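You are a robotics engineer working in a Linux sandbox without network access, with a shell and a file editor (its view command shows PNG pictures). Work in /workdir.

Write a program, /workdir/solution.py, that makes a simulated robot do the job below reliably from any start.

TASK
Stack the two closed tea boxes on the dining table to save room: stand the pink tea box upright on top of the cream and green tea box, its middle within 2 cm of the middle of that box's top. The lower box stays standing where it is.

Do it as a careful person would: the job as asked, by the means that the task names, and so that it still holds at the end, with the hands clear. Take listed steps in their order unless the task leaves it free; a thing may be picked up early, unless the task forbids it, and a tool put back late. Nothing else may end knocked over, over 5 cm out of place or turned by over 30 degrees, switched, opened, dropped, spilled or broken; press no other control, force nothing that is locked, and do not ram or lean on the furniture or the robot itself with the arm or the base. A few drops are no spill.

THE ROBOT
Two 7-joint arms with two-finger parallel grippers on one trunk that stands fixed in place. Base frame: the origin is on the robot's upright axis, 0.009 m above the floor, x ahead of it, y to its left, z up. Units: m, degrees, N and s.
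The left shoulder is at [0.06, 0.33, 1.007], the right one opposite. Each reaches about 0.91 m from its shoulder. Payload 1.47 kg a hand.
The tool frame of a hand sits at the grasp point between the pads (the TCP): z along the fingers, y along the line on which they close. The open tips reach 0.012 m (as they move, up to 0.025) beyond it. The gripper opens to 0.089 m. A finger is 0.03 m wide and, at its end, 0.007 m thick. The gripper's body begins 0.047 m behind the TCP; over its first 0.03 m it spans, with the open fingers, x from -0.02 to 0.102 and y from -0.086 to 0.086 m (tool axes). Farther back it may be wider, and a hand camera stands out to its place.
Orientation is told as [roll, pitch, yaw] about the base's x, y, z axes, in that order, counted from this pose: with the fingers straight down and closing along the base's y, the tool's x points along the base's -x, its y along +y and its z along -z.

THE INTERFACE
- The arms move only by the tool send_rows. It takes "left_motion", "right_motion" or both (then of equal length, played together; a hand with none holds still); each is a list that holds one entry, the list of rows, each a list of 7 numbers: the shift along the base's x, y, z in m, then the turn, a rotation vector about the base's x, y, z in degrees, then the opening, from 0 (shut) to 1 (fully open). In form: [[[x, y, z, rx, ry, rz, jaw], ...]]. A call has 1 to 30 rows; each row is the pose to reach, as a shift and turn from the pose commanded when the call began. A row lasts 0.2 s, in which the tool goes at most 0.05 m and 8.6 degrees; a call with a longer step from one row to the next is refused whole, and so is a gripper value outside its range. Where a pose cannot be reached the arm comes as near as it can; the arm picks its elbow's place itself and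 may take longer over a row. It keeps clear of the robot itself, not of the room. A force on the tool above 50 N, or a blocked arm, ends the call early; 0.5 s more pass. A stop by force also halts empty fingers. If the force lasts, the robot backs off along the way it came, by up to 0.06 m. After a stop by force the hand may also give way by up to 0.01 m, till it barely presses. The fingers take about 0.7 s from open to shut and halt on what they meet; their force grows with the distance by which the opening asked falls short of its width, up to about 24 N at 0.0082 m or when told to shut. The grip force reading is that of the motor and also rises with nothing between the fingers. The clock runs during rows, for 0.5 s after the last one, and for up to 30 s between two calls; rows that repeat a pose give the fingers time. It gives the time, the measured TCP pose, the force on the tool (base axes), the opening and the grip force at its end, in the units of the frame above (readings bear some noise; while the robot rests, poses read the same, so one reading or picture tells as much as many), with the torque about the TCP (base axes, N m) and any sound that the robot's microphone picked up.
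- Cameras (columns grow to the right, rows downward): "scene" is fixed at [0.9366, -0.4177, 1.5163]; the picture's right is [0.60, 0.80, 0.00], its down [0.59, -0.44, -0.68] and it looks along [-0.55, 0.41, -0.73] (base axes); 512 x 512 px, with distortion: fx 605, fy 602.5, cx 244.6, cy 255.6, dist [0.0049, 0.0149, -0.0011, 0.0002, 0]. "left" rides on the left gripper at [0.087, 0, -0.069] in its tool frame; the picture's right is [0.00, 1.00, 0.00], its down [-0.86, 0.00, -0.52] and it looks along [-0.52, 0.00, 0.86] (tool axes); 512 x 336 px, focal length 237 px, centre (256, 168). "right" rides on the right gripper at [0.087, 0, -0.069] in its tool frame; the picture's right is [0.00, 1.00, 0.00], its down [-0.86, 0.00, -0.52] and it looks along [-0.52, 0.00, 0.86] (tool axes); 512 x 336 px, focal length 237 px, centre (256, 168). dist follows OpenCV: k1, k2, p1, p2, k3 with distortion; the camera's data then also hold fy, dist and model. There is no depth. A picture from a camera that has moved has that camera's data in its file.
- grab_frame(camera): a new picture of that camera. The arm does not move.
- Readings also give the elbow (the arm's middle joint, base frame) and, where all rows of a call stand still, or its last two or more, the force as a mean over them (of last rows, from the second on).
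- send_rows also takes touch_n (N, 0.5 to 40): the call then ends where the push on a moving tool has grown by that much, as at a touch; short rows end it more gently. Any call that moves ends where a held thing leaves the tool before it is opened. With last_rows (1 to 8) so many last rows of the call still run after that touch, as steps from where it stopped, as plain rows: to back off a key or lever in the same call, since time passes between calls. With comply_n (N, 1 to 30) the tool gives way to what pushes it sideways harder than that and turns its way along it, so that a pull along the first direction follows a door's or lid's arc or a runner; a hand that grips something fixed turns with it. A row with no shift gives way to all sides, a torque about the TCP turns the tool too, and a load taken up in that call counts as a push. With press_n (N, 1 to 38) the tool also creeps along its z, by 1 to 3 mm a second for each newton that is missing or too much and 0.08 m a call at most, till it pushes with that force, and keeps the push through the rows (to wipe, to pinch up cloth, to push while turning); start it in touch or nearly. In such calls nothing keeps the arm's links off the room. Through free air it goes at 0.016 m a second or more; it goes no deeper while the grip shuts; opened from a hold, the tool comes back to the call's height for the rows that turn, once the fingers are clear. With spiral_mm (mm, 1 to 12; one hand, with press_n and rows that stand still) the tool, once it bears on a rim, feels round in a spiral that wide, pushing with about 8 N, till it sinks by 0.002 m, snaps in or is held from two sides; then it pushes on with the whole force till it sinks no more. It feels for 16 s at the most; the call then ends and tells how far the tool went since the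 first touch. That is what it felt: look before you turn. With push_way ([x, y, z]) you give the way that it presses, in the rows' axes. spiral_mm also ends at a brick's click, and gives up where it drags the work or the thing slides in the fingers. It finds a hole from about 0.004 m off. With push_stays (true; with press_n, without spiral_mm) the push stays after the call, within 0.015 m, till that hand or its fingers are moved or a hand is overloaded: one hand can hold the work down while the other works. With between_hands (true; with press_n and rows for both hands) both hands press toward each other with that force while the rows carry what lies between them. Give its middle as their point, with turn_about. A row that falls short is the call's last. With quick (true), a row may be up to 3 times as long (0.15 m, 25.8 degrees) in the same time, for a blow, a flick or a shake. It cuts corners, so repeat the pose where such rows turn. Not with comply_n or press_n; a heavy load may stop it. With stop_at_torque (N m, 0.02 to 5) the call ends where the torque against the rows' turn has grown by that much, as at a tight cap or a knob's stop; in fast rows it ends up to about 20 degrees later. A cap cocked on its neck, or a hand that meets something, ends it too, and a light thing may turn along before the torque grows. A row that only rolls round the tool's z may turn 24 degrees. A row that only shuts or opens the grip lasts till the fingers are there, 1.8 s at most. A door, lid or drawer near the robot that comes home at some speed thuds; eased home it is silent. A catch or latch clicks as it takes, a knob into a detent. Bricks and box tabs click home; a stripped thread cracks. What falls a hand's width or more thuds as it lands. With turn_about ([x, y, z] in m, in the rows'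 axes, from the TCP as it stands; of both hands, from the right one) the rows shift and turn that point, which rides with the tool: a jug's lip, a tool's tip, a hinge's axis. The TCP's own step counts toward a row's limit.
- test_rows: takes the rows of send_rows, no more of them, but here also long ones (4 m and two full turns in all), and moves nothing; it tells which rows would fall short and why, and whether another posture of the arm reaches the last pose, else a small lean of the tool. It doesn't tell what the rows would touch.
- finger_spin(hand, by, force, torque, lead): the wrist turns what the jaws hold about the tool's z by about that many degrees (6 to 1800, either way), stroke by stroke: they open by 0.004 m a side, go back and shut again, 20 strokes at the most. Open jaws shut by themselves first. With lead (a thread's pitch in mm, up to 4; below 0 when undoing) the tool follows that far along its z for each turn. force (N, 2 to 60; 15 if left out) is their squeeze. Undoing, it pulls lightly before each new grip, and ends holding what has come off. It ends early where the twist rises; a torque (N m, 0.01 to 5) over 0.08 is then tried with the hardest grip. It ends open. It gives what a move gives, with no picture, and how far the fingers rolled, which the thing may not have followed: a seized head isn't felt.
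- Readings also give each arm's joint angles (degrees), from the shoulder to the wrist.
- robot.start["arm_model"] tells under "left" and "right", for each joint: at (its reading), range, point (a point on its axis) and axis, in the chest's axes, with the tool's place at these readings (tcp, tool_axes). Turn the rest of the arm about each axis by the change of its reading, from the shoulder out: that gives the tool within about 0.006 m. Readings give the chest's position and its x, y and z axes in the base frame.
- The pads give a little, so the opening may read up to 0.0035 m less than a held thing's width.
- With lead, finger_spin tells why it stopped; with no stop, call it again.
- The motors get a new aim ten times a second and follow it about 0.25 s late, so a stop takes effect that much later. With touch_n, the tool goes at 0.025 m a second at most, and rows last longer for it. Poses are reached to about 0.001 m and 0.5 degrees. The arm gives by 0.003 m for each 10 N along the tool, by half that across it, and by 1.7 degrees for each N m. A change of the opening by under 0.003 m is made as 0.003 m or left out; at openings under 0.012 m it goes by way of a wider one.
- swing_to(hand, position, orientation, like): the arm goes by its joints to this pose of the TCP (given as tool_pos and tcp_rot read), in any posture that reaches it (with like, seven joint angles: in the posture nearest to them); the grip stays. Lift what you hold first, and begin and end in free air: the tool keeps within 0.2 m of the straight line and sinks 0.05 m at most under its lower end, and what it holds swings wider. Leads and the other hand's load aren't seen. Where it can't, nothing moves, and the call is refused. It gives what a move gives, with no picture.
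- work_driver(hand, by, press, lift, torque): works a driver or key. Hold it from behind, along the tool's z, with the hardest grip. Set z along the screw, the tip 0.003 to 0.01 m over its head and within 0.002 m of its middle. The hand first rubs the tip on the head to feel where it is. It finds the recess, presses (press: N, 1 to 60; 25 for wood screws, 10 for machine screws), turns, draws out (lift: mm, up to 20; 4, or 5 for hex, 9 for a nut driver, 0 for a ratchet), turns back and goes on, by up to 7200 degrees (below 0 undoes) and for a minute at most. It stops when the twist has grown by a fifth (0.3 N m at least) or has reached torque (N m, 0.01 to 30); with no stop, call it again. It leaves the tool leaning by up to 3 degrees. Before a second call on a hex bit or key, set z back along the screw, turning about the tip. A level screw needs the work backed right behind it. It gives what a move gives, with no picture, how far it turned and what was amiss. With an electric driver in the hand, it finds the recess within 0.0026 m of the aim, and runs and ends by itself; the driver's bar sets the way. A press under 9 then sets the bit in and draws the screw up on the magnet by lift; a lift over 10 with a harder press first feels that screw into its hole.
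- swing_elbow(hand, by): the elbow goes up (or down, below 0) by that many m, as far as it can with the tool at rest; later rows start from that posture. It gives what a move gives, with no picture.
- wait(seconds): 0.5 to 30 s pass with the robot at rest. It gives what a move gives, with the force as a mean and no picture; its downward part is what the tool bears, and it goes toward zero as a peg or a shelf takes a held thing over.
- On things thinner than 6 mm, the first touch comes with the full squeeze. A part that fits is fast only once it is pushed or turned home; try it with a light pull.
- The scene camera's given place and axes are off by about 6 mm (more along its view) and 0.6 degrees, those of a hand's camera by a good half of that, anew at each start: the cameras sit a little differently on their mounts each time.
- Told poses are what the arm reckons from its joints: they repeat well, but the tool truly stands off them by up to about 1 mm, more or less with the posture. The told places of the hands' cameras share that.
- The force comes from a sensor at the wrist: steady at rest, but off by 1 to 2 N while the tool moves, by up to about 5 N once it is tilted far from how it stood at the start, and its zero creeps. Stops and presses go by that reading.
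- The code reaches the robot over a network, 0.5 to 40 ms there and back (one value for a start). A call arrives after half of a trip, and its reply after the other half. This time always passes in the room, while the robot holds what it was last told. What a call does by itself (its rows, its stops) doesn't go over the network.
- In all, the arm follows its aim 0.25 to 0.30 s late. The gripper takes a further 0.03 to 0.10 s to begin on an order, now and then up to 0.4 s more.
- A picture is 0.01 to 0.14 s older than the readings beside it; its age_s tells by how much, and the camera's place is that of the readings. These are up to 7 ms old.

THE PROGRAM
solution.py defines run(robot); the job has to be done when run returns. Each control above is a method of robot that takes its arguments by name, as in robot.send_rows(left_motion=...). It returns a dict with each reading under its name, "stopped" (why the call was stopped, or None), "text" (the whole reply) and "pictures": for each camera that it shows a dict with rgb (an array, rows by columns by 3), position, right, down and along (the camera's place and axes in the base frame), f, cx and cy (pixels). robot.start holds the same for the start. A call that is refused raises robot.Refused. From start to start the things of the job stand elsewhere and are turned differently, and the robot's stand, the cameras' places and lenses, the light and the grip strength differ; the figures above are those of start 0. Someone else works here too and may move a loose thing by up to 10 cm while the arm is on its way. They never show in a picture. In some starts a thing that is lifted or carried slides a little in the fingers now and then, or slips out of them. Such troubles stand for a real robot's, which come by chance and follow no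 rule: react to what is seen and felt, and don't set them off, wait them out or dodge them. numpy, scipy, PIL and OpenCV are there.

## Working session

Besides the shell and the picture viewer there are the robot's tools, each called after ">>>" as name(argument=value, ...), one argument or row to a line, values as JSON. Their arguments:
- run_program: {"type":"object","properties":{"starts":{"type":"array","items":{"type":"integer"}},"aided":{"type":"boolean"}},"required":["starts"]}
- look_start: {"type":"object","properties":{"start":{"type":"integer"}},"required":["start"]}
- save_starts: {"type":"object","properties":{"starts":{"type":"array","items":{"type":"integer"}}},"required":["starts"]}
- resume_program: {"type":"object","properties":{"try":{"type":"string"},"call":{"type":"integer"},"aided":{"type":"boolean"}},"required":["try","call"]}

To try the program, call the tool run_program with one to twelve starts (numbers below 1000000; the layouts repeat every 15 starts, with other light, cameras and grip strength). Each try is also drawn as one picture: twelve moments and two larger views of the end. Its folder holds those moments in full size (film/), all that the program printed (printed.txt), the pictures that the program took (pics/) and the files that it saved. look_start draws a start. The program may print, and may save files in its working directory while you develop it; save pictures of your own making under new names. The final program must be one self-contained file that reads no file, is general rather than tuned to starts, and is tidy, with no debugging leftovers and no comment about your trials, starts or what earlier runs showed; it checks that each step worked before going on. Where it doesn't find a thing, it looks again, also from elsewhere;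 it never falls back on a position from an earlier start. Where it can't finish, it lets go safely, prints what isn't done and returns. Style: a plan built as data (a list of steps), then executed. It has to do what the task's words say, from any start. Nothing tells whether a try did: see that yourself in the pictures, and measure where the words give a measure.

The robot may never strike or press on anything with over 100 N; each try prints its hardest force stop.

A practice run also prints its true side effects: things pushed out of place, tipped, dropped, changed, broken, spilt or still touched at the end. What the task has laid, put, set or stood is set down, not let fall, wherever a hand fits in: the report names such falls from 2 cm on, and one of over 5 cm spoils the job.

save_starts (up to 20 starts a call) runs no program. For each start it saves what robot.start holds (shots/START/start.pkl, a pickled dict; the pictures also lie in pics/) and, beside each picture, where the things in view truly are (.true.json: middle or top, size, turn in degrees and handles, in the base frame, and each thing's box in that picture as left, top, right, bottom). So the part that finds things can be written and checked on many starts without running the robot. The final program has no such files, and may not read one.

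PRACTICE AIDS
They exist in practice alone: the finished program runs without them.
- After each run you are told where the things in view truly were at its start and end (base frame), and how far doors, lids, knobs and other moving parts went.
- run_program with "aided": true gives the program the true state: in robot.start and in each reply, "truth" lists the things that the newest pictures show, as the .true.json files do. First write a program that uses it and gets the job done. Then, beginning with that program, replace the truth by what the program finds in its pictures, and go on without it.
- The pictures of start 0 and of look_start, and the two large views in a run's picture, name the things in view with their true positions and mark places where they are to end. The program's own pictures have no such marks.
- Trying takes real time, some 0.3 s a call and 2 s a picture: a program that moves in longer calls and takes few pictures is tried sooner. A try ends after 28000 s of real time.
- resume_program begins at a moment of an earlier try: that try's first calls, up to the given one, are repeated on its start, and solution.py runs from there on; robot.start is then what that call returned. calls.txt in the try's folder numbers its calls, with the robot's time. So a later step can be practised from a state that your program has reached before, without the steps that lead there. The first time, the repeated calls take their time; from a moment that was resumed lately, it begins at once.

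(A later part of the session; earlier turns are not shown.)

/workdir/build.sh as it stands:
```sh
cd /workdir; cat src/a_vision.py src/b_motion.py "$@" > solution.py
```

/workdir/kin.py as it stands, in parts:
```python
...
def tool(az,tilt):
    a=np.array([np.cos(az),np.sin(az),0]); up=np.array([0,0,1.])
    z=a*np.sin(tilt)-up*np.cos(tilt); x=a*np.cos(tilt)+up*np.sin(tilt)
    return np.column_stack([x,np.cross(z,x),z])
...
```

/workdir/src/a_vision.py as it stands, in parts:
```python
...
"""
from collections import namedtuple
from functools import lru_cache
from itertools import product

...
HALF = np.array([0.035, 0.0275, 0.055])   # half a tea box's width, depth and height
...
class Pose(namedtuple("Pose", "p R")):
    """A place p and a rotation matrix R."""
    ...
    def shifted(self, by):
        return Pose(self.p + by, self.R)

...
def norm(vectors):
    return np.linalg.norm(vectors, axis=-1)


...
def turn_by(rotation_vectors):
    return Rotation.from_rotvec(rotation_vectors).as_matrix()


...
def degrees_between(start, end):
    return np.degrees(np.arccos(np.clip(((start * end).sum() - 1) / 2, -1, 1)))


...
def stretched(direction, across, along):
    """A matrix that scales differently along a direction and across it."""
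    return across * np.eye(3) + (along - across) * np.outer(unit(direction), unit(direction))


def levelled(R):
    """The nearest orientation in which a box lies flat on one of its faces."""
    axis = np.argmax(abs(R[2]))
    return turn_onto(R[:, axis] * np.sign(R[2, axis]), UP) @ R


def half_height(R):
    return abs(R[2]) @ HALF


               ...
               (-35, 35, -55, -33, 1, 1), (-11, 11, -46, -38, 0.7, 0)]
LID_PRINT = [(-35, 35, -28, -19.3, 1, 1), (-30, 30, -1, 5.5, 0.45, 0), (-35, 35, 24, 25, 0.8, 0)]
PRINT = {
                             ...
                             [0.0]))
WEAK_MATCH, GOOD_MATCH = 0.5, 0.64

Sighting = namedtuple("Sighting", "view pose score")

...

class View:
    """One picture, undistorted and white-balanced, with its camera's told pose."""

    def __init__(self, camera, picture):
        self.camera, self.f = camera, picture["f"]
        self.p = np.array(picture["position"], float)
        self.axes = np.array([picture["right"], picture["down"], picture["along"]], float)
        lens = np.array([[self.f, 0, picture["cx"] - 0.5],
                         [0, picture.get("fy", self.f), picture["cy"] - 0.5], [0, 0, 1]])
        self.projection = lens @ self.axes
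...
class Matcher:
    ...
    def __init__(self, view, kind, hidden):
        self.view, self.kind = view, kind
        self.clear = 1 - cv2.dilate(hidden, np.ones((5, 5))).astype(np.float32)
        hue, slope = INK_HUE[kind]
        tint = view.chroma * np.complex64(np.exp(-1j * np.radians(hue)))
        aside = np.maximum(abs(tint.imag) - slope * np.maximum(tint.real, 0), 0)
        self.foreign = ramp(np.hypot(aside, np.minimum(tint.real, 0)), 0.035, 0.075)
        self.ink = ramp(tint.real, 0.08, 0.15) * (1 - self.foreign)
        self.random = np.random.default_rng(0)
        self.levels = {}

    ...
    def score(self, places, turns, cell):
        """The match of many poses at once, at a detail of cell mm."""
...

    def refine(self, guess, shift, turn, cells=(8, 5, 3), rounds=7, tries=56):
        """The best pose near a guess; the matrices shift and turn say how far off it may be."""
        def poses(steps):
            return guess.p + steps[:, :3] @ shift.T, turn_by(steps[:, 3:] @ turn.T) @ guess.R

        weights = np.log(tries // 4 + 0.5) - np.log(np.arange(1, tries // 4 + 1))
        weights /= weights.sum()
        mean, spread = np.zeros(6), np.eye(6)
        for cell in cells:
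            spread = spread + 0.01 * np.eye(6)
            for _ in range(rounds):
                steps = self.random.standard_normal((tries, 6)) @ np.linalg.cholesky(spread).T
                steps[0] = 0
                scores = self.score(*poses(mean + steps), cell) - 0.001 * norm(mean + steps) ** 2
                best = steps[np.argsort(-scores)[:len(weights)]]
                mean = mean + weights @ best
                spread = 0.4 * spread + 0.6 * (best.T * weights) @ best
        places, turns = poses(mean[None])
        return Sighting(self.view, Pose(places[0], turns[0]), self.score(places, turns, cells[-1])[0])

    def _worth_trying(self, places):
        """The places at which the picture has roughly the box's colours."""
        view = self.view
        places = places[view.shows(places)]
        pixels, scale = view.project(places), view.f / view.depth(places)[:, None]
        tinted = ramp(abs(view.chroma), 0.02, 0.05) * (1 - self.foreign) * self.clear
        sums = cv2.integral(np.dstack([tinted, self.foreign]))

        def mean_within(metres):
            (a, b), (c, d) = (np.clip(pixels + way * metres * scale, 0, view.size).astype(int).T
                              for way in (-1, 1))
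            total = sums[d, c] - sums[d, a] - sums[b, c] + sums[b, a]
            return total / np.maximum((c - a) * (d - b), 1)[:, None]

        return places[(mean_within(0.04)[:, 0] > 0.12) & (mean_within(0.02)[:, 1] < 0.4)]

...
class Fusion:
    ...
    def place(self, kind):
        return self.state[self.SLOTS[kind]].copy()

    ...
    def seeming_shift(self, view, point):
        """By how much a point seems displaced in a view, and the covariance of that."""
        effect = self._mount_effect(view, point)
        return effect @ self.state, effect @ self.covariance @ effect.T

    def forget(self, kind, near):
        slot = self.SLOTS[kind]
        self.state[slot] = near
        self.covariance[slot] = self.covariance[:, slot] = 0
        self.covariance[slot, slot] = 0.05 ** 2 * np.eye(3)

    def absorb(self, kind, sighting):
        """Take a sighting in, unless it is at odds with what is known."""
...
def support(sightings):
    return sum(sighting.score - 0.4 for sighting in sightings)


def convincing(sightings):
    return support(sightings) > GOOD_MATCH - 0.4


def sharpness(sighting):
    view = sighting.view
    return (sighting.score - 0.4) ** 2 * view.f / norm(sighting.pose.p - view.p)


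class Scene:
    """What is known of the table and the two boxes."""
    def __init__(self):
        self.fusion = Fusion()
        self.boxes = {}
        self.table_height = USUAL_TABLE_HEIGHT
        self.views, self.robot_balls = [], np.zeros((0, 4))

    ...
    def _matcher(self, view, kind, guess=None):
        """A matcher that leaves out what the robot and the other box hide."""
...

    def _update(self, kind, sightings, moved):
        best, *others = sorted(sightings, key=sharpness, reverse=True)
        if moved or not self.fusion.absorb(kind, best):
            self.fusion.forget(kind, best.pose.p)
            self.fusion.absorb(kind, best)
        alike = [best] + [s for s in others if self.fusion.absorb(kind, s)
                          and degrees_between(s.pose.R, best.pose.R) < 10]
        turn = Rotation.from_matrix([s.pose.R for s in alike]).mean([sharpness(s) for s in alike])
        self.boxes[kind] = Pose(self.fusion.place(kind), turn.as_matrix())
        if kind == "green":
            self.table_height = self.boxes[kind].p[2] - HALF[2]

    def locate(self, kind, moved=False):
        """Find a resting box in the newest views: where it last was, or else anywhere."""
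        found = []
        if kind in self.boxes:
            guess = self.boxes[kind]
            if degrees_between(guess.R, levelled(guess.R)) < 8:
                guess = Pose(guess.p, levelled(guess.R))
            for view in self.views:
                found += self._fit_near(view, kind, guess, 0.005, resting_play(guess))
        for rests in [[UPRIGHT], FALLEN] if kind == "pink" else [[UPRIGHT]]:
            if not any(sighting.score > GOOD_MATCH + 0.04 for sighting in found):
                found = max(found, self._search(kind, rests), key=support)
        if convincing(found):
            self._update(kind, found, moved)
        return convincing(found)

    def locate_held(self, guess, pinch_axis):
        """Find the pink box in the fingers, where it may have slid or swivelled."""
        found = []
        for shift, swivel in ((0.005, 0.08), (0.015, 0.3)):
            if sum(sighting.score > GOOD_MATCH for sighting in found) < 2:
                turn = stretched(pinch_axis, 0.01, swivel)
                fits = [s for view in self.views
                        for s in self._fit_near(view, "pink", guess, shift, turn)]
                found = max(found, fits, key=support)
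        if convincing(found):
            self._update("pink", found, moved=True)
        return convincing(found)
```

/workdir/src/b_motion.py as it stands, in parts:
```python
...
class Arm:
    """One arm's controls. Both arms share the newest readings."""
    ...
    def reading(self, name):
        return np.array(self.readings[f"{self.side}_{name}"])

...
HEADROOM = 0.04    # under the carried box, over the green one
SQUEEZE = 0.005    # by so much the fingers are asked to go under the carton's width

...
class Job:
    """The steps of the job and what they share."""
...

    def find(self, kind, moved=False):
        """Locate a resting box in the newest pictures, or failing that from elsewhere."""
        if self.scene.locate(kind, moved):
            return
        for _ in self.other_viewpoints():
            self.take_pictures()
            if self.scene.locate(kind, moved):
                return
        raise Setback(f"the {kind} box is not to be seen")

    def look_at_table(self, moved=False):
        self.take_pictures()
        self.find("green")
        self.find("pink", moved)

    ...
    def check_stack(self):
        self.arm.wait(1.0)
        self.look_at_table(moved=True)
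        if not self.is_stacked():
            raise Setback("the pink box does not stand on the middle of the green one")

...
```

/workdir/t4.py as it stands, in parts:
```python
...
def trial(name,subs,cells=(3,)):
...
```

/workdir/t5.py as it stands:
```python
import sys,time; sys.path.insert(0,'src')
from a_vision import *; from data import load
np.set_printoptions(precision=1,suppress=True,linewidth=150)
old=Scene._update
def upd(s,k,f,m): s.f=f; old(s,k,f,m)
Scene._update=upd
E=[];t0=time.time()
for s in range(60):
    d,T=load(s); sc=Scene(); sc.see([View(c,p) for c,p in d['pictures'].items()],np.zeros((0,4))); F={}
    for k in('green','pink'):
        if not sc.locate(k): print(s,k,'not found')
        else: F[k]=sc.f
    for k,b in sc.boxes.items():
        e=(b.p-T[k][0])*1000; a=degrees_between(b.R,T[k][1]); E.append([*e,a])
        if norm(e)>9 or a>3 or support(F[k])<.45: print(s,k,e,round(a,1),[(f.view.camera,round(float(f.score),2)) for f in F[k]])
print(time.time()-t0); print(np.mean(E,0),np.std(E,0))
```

View /workdir/v.png

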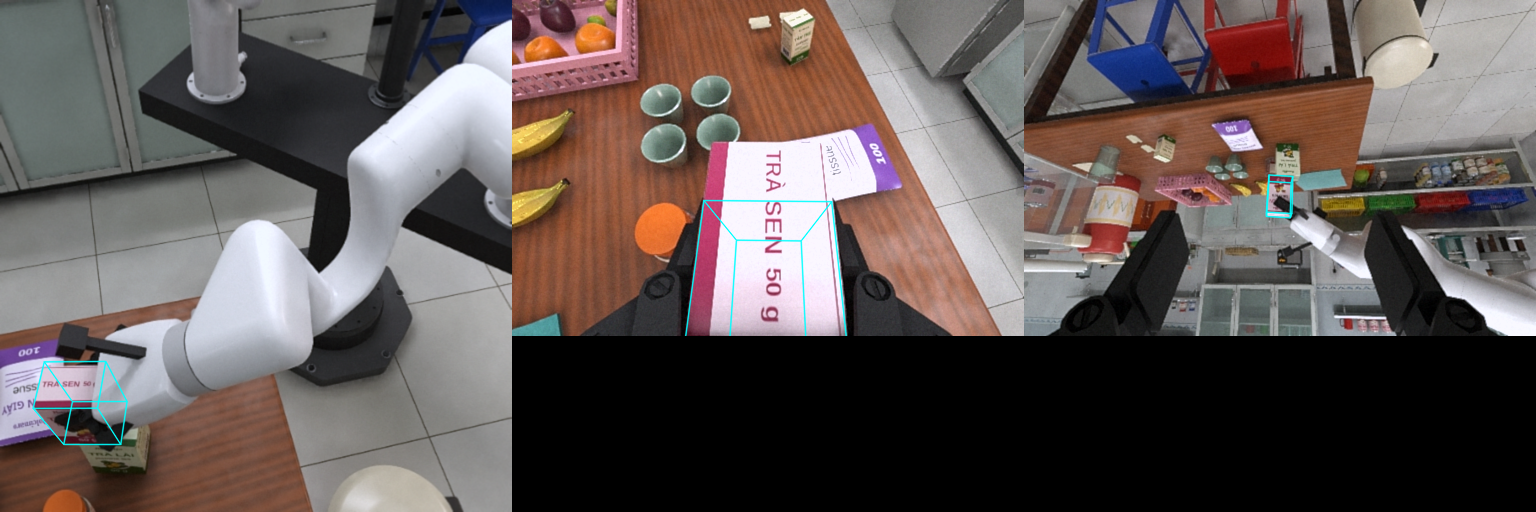

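```bash
cd /workdir && python3 - <<'E'
s=open('src/a_vision.py').read()
def sub(a,b):
    global s
    assert s.count(a)==1,(a,s.count(a)); s=s.replace(a,b)
def between(a,b,new):
    global s
    i=s.index(a); j=s.index(b,i) if b else len(s); s=s[:i]+new+s[j:]
sub("from collections import namedtuple\n","from collections import namedtuple\nfrom copy import deepcopy\n")
sub("LID_PRINT = [(-35, 35, -28, -19.3, 1, 1), (-30, 30, -1, 5.5, 0.45, 0), (-35, 35, 24, 25, 0.8, 0)]",
"""LID_PRINT = [(-35, 35, -28, -19.3, 1, 1), (-35, 35, 24, 25, 0.8, 0),
             (-30, -11, -1, 5.5, 0.45, 0), (-7.5, 11.5, -1, 5.5, 0.5, 0),
             (15.5, 24, 0, 5, 0.45, 0), (27, 31, -1.5, 4, 0.45, 0)]""")
between("    def refine(self, guess","    def _worth_trying",'''    def refine(self, guess, shift, turn):
        return self.sighting(climb(self.score, guess, shift, turn))

    def sighting(self, pose):
        return Sighting(self.view, pose, self.score(pose.p[None], pose.R[None], DETAILS[-1])[0])

''')
sub("        self.random = np.random.default_rng(0)\n","")
sub("WEAK_MATCH, GOOD_MATCH = 0.5, 0.64\n","WEAK_MATCH, GOOD_MATCH = 0.5, 0.64\nDETAILS = (8, 5, 3)   # mm between the model's points, from coarse to fine\n")
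sub("class View:\n",'''def climb(score, guess, shift, turn, rounds=7, tries=56):
    """The best-scoring pose near a guess; the matrices shift and turn say how far off it may be."""
    def poses(steps):
        return guess.p + steps[..., :3] @ shift.T, turn_by(steps[..., 3:] @ turn.T) @ guess.R

    random = np.random.default_rng(0)
    weights = np.log(tries // 4 + 0.5) - np.log(np.arange(1, tries // 4 + 1))
    weights /= weights.sum()
    mean, spread = np.zeros(6), np.eye(6)
    for cell in DETAILS:
        spread = spread + 0.01 * np.eye(6)
        for _ in range(rounds):
            steps = random.standard_normal((tries, 6)) @ np.linalg.cholesky(spread).T
            steps[0] = 0
            scores = score(*poses(mean + steps), cell) - 0.001 * norm(mean + steps) ** 2
            best = steps[np.argsort(-scores)[:len(weights)]]
            mean = mean + weights @ best
            spread = 0.4 * spread + 0.6 * (best.T * weights) @ best
    return Pose(*poses(mean))


class View:
''')
sub("        self.boxes = {}\n","        self.boxes = {}\n        self.turns_seen = {}\n")
between("    def _update(self, kind","    def locate(self",'''    def _update(self, kind, sightings):
        """Believe what most sightings agree on: the box stands as before, or at a new place."""
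        trials = []
        for anchor in [None] * (kind in self.turns_seen) + sightings:
            fusion = deepcopy(self.fusion)
            if anchor:
                fusion.forget(kind, anchor.pose.p)
            order = sorted(sightings, key=lambda s: (s is not anchor, -sharpness(s)))
            agreed = [sighting for sighting in order if fusion.absorb(kind, sighting)]
            if agreed:
                trials.append((support(agreed) + (0 if anchor else 0.15), anchor, fusion, agreed))
        _, moved, self.fusion, agreed = max(trials, key=lambda trial: trial[0])
        seen = [(s.pose.R, sharpness(s)) for s in agreed] + ([] if moved else self.turns_seen[kind])
        sharpest = max(agreed, key=sharpness).pose.R
        self.turns_seen[kind] = [(R, weight) for R, weight in seen if degrees_between(R, sharpest) < 5]
        turns, weights = zip(*self.turns_seen[kind])
        turn = Rotation.from_matrix(np.array(turns)).mean(weights).as_matrix()
        self.boxes[kind] = Pose(self.fusion.place(kind), settled(turn))
        if kind == "green":
            self.table_height = self.boxes[kind].p[2] - HALF[2]

''')
sub("def locate(self, kind, moved=False):","def locate(self, kind):")
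sub('''            guess = self.boxes[kind]
            if degrees_between(guess.R, levelled(guess.R)) < 8:
                guess = Pose(guess.p, levelled(guess.R))
''','''            guess = Pose(self.boxes[kind].p, settled(self.boxes[kind].R))
''')
sub("self._update(kind, found, moved)","self._update(kind, found)")
sub("def half_height(R):",'''def settled(R):
    """A box at rest that is nearly level is level."""
    return levelled(R) if degrees_between(R, levelled(R)) < 7 else R


def half_height(R):''')
between("    def locate_held(self",None,'''    def locate_held(self, guess, pinch_axis):
        """Find the pink box in the fingers, where it may have slid or swivelled.

        One pose is fitted to all views at once, since each shows only a part of the box.
        """
        cameras = [(self._matcher(view, "pink", guess), self.fusion.seeming_shift(view, guess.p)[0])
                   for view in self.views]

        def joint_score(places, turns, cell):
            return sum(matcher.score(places + offset, turns, cell) for matcher, offset in cameras)

        fits = []
        for slide, swivel in ((0.004, 0.06), (0.012, 0.25)):
            pose = climb(joint_score, guess, stretched(pinch_axis, slide, 0.001),
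                         stretched(pinch_axis, 0.005, swivel))
            sightings = [matcher.sighting(pose.shifted(offset)) for matcher, offset in cameras]
            fits.append((support(sightings), pose, [s for s in sightings if s.score > WEAK_MATCH]))
        _, pose, sightings = max(fits, key=lambda fit: fit[0])
        self.turns_seen.pop("pink", None)
        if convincing(sightings):
            self.boxes["pink"] = pose
        return convincing(sightings)
''')
open('src/a_vision.py','w').write(s)
s=open('src/b_motion.py').read()
s=s.replace("kind, moved=False","kind").replace("(kind, moved)","(kind)").replace("self, moved=False","self").replace('"pink", moved)','"pink")').replace("(moved=True)","()")
sub("SQUEEZE = 0.005","SQUEEZE = 0.007")
open('src/b_motion.py','w').write(s)
E
cat > src/z_debug.py <<'E'


import time as _time, pickle as _pickle
np.set_printoptions(precision=4, suppress=True, linewidth=160)
_T = {}
def _fmt(b): return f"{b.p} rpy {Rotation.from_matrix(b.R).as_euler('xyz', degrees=True).round(1)}"
def _err(k, b):
    t = _T.get(k)
    return f"ERR {((b.p - t['centre']) * 1000).round(1)} tilt {t['tilt']} yaw {t['yaw']}" if t else ''
_attempt = attempt
def attempt(step, job):
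    t = _time.process_time(); ok = _attempt(step, job); a = job.arm
    print(f"[{job.arms[0].readings['clock']}] {step.name} ok={ok} cpu={_time.process_time()-t:.1f}",
          *((a.side, _fmt(a.pose), 'w', float(a.reading('gripper_width')), float(a.reading('gripper_force')), a.reading('wrist_force').tolist()) if a else ''))
    if step.action is Job.choose_grasp and ok:
        print('   grasp', job.grasp.width, 'lean', round(np.degrees(np.arctan2(job.grasp.tool.R[2, 0], -job.grasp.tool.R[2, 2]))), 'goal', _fmt(job.goal), job.stacking)
    return ok
_upd = Scene._update
def _u(s, k, f):
    _upd(s, k, f); print('     saw', k, _fmt(s.boxes[k]), *[f"{x.view.camera[0]}{x.score:.2f}" for x in f], _err(k, s.boxes[k]))
Scene._update = _u
_lh = Scene.locate_held
def _l(s, g, ax):
    ok = _lh(s, g, ax); b = s.boxes['pink']
    sc = [f"{v.camera[0]}{s._matcher(v, 'pink', g).sighting(b.shifted(s.fusion.seeming_shift(v, b.p)[0])).score:.2f}" for v in s.views]
    print('     held', ok, _fmt(b), *sc, 'slid', ((b.p - g.p) * 1000).round(1), round(degrees_between(b.R, g.R), 1), _err('pink', b)); return ok
Scene.locate_held = _l
_send = Arm._send
def _s(s, rows, **o):
    ok = _send(s, rows, **o); r = s.readings
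    extra = [l for l in r['text'].split('\n') if not l.startswith(('left_', 'right_', 'chest', 'clock')) and 'allow a turn' not in l]
    if extra: print('     !', r['clock'], s.pose.p, s.reading('wrist_force'), [e.split('; the comm')[0][:170] for e in extra])
    return ok
Arm._send = _s
class _Rec:
    def __init__(s, r): s.r, s.start, s.Refused, s.log = r, r.start, r.Refused, []
    def __getattr__(s, n):
        def f(**k):
            try: out = getattr(s.r, n)(**k)
            except s.Refused as e: print('     REFUSED', n, e); s.log.append((n, k, str(e))); raise
            s.log.append((n, k, out))
            if n == 'swing_to' and out['stopped']: print('     ! swing', out['stopped'])
            if n == 'test_rows' and 'short' in out['text']: print('     ? ', out['text'][:200])
            for t in out.get('truth') or []:
                if t['name'] in ('lotus tea box', 'jasmine tea box'): _T['pink' if t['name'][0] == 'l' else 'green'] = t
            return out
        return f
def _before(robot): pass
_run = run
def run(robot):
    import contextlib
    rec = _Rec(robot)
    try:
        with open('log.txt', 'w') as f, contextlib.redirect_stdout(f):
            _before(rec); rec.log.clear(); _run(rec)
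    finally:
        _pickle.dump((rec.start, rec.log), open('rec.pkl', 'wb'))
    print(''.join(l for l in open('log.txt') if l.startswith(('Could', 'Done', 'Not'))))
E
sh build.sh src/z_debug.py; sed -i 's/def upd(s,k,f,m): s.f=f; old(s,k,f,m)/def upd(s,k,f): s.f=f; old(s,k,f)/' t5.py; python3 t5.py | tail -4; grep -n "moved" solution.py
```

```text
51 green [ 6.2 -0.1 -7.4] 0.2 [('left', 0.69), ('right', 0.82), ('scene', 0.78)]
54 green [ 3.7 -1.6 -0. ] 177.3 [('right', 0.66)]
90.40159487724304
[ 2.1 -0.7 -2.   2. ] [ 3.1  2.5  3.4 16.1]
525:        _, moved, self.fusion, agreed = max(trials, key=lambda trial: trial[0])
526:        seen = [(s.pose.R, sharpness(s)) for s in agreed] + ([] if moved else self.turns_seen[kind])
```

>>> run_program(
  starts=[1,6,7,9],
  aided=true,
)

```text
start 1: the program ran to its end; ended at 34 s after 37 calls; force stops 0; side effects: none; picture: runs/009_start1/film.png
truly, at the start (base frame, m): lotus tea box middle [0.644, 0.012, 0.796], turned 102.0 degrees; jasmine tea box middle [0.799, 0.001, 0.796], turned 120.0 degrees
truly, at the end (base frame, m): lotus tea box middle [0.802, 0.001, 0.906], turned 120.0 degrees; jasmine tea box middle [0.799, 0.001, 0.796], turned 120.0 degrees; chilli salt jar lid middle [0.905, 0.016, 0.824], turned -135.0 degrees; chilli salt jar middle [0.905, 0.016, 0.785], turned -135.0 degrees; tissue packet middle [0.799, -0.161, 0.761], turned -45.0 degrees; celadon tea cup middle [0.947, -0.112, 0.763], turned -135.0 degrees; celadon tea cup middle [0.997, -0.062, 0.763], turned -135.0 degrees; celadon tea cup middle [0.997, -0.161, 0.763], turned -135.0 degrees; celadon tea cup middle [1.046, -0.112, 0.763], turned -135.0 degrees; wiping cloth middle [0.956, 0.289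, 0.744], its own corners [[0.93, 0.429, 0.744], [0.817, 0.268, 0.744], [0.98, 0.154, 0.744], [1.092, 0.316, 0.744]], 100% lying open
Done: the pink box stands on the green one, 2 mm from the middle of its top.

start 6: the program ran to its end; ended at 34 s after 37 calls; force stops 0; side effects: none; picture: runs/009_start6/film.png
truly, at the start (base frame, m): lotus tea box middle [0.572, -0.068, 0.794], turned -107.0 degrees; jasmine tea box middle [0.722, -0.133, 0.794], turned -41.0 degrees
truly, at the end (base frame, m): lotus tea box middle [0.722, -0.132, 0.904], turned -118.0 degrees; jasmine tea box middle [0.722, -0.133, 0.794], turned -41.0 degrees; chilli salt jar lid middle [0.95, -0.084, 0.822], turned -137.0 degrees; tissue packet middle [0.837, -0.257, 0.759], turned -47.0 degrees; chilli salt jar middle [0.95, -0.084, 0.783], turned -137.0 degrees; celadon tea cup middle [0.987, -0.213, 0.761], turned -137.0 degrees; toothpick box middle [0.877, -0.438, 0.774], turned -117.0 degrees; celadon tea cup middle [1.039, -0.166, 0.761], turned -137.0 degrees
Done: the pink box stands on the green one, 1 mm from the middle of its top.

start 7: the program ran to its end; ended at 38 s after 37 calls; force stops 0; side effects: none; picture: runs/009_start7/film.png
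truly, at the start (base frame, m): lotus tea box middle [0.564, 0.417, 0.788], turned -108.0 degrees; jasmine tea box middle [0.501, 0.716, 0.788], turned 174.0 degrees
truly, at the end (base frame, m): lotus tea box middle [0.501, 0.719, 0.898], turned 174.0 degrees; jasmine tea box middle [0.501, 0.715, 0.788], turned 174.0 degrees; chilli salt jar lid middle [0.599, 0.687, 0.817], turned -85.0 degrees; chilli salt jar middle [0.599, 0.687, 0.777], turned -85.0 degrees; wiping cloth middle [0.422, 0.901, 0.736], its own corners [[0.297, 0.971, 0.736], [0.349, 0.782, 0.736], [0.541, 0.833, 0.736], [0.489, 1.023, 0.736]], 100% lying open; celadon tea cup middle [0.718, 0.707, 0.756], turned -85.0 degrees; celadon tea cup middle [0.724, 0.637, 0.756], turned -85.0 degrees; banana middle [0.666, 0.929, 0.751]; tissue packet middle [0.666, 0.492, 0.753], turned 5.0 degrees; celadon tea cup middle [0.787, 0.713, 0.756], turned -85.0 degrees; celadon tea cup middle [0.793, 0.643, 0.756], turned -85.0 degrees
Done: the pink box stands on the green one, 2 mm from the middle of its top.

start 9: the program ran to its end; ended at 36 s after 37 calls; force stops 0; side effects: none; picture: runs/009_start9/film.png
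truly, at the start (base frame, m): lotus tea box middle [0.827, -0.041, 0.794], turned 7.0 degrees; jasmine tea box middle [0.766, -0.151, 0.794], turned -24.0 degrees
truly, at the end (base frame, m): lotus tea box middle [0.768, -0.151, 0.904], turned -23.0 degrees; jasmine tea box middle [0.766, -0.151, 0.794], turned -24.0 degrees; chilli salt jar lid middle [0.953, -0.058, 0.823], turned -136.0 degrees; tissue packet middle [0.843, -0.233, 0.759], turned -46.0 degrees; chilli salt jar middle [0.953, -0.058, 0.783], turned -136.0 degrees; celadon tea cup middle [0.992, -0.186, 0.762], turned -136.0 degrees; toothpick box middle [0.897, -0.402, 0.774], turned -116.0 degrees; celadon tea cup middle [1.043, -0.138, 0.762], turned -136.0 degrees; celadon tea cup middle [1.041, -0.237, 0.762], turned -136.0 degrees
Done: the pink box stands on the green one, 1 mm from the middle of its top.
```

```bash
cd /workdir && for s in 1 6 7 9; do d=$(ls -d runs/*_start$s | tail -1); grep "held\|!\|?\|REFU\|  grasp" $d/log.txt | cut -c1-170 ; echo; done
```

```text
   grasp 0.055 lean 60 goal [ 0.801  -0.0045  0.8993] rpy [  0.    0.  120.8] True
     held True [0.6448 0.0105 0.9432] rpy [  0.4   1.2 102.9] s0.71 l0.86 r0.70 slid [-0.5 -2.8  0.1] 1.4 ERR [-1.2 -0.5 -1.8] tilt 0 yaw 103.0
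     held True [0.801  0.0011 0.9435] rpy [  0.5  -0.6 120.9] s0.74 l0.86 r0.71 slid [ 0.7  0.7 -1.3] 0.9 ERR [ 0.   0.1 -3.5] tilt 1 yaw 121.0
     ! 27.3 [0.7963 0.0098 0.9348] [ 0.  -0.2 -0.9] ['stopped in row 10 (left hand): the force on the tool changed by as much as was asked']
     held True [0.8015 0.0011 0.9028] rpy [  0.4   0.3 120.8] s0.74 l0.85 r0.73 slid [ 0.1 -0.5  1.8] 0.7 ERR [ 0.5  0.1 -2.2] tilt 0 yaw 120.0

   grasp 0.055 lean 30 goal [ 0.7289 -0.13    0.9003] rpy [   0.     0.  -116.7] True
     held True [ 0.5741 -0.0681  0.9424] rpy [   0.6   -0.3 -104.9] s0.83 l0.72 r0.70 slid [1.  0.6 1.7] 1.5 ERR [ 1.1 -0.1 -0.6] tilt 0 yaw -106.0
     held True [ 0.7259 -0.1323  0.9375] rpy [   0.8    0.5 -116.3] s0.74 l0.68 r0.68 slid [ 0.8  0.2 -3.6] 0.8 ERR [ 1.9 -1.3 -2.5] tilt 1 yaw -118.0
     ! 27.1 [ 0.7212 -0.1378  0.9397] [ 0.  -0.1 -0.5] ['stopped in row 9 (right hand): the force on the tool changed by as much as was asked']
     held True [ 0.7245 -0.1335  0.9023] rpy [   0.3   -0.1 -116.3] s0.70 l0.69 r0.65 slid [ 0.1 -0.4  0.5] 0.6 ERR [ 2.5 -0.5 -1.7] tilt 1 yaw -118.0

   grasp 0.055 lean 20 goal [0.5011 0.7158 0.9017] rpy [  0.   0. 174.] True
     held True [0.5655 0.4178 0.9385] rpy [  -0.3   -0.5 -108.7] s0.70 l0.67 r0.65 slid [ 0.3  0.2 -1.2] 0.7 ERR [ 0.5  1.8 -0.5] tilt 0 yaw -109.0
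     held True [0.5015 0.7214 0.9391] rpy [ -1.1  -0.5 173.6] s0.60 l0.59 r0.64 slid [-0.2  1.1  1.3] 1.3 ERR [1.5 0.4 1.1] tilt 0 yaw 174.0
     ! 31.9 [0.4984 0.7208 0.9363] [-0.8  0.2 -0.3] ['stopped in row 8 (left hand): the force on the tool changed by as much as was asked']
     held True [0.5009 0.7206 0.8991] rpy [ -0.6  -1.4 174.1] s0.63 l0.62 r0.65 slid [-1.1  0.2 -0.9] 1.5 ERR [-0.1  0.6  0.1] tilt 1 yaw 174.0

   grasp 0.055 lean 40 goal [ 0.7674 -0.1492  0.9008] rpy [  0.    0.  -23.3] True
     held True [ 0.8287 -0.0405  0.9426] rpy [-0.3  0.6  8.1] s0.73 l0.68 r0.72 slid [ 0.1 -0.3 -1.1] 0.8 ERR [ 1.7 -0.5 -1.4] tilt 0 yaw 8.0
     held True [ 0.7677 -0.1508  0.9422] rpy [ -0.2  -0.4 -24.1] s0.78 l0.66 r0.65 slid [ 0.2 -0.2 -0.4] 0.8 ERR [ 0.7 -0.8 -2.8] tilt 1 yaw -24.0
     ! 29.8 [ 0.7632 -0.1495  0.9379] [ 0.  -0.1 -0.9] ['stopped in row 9 (right hand): the force on the tool changed by as much as was asked']
     held True [ 0.7683 -0.1517  0.9019] rpy [ -0.4   0.3 -23.3] s0.83 l0.66 r0.63 slid [-0.5  0.5  0.3] 0.6 ERR [ 0.3 -0.7 -2.1] tilt 0 yaw -23.0
```

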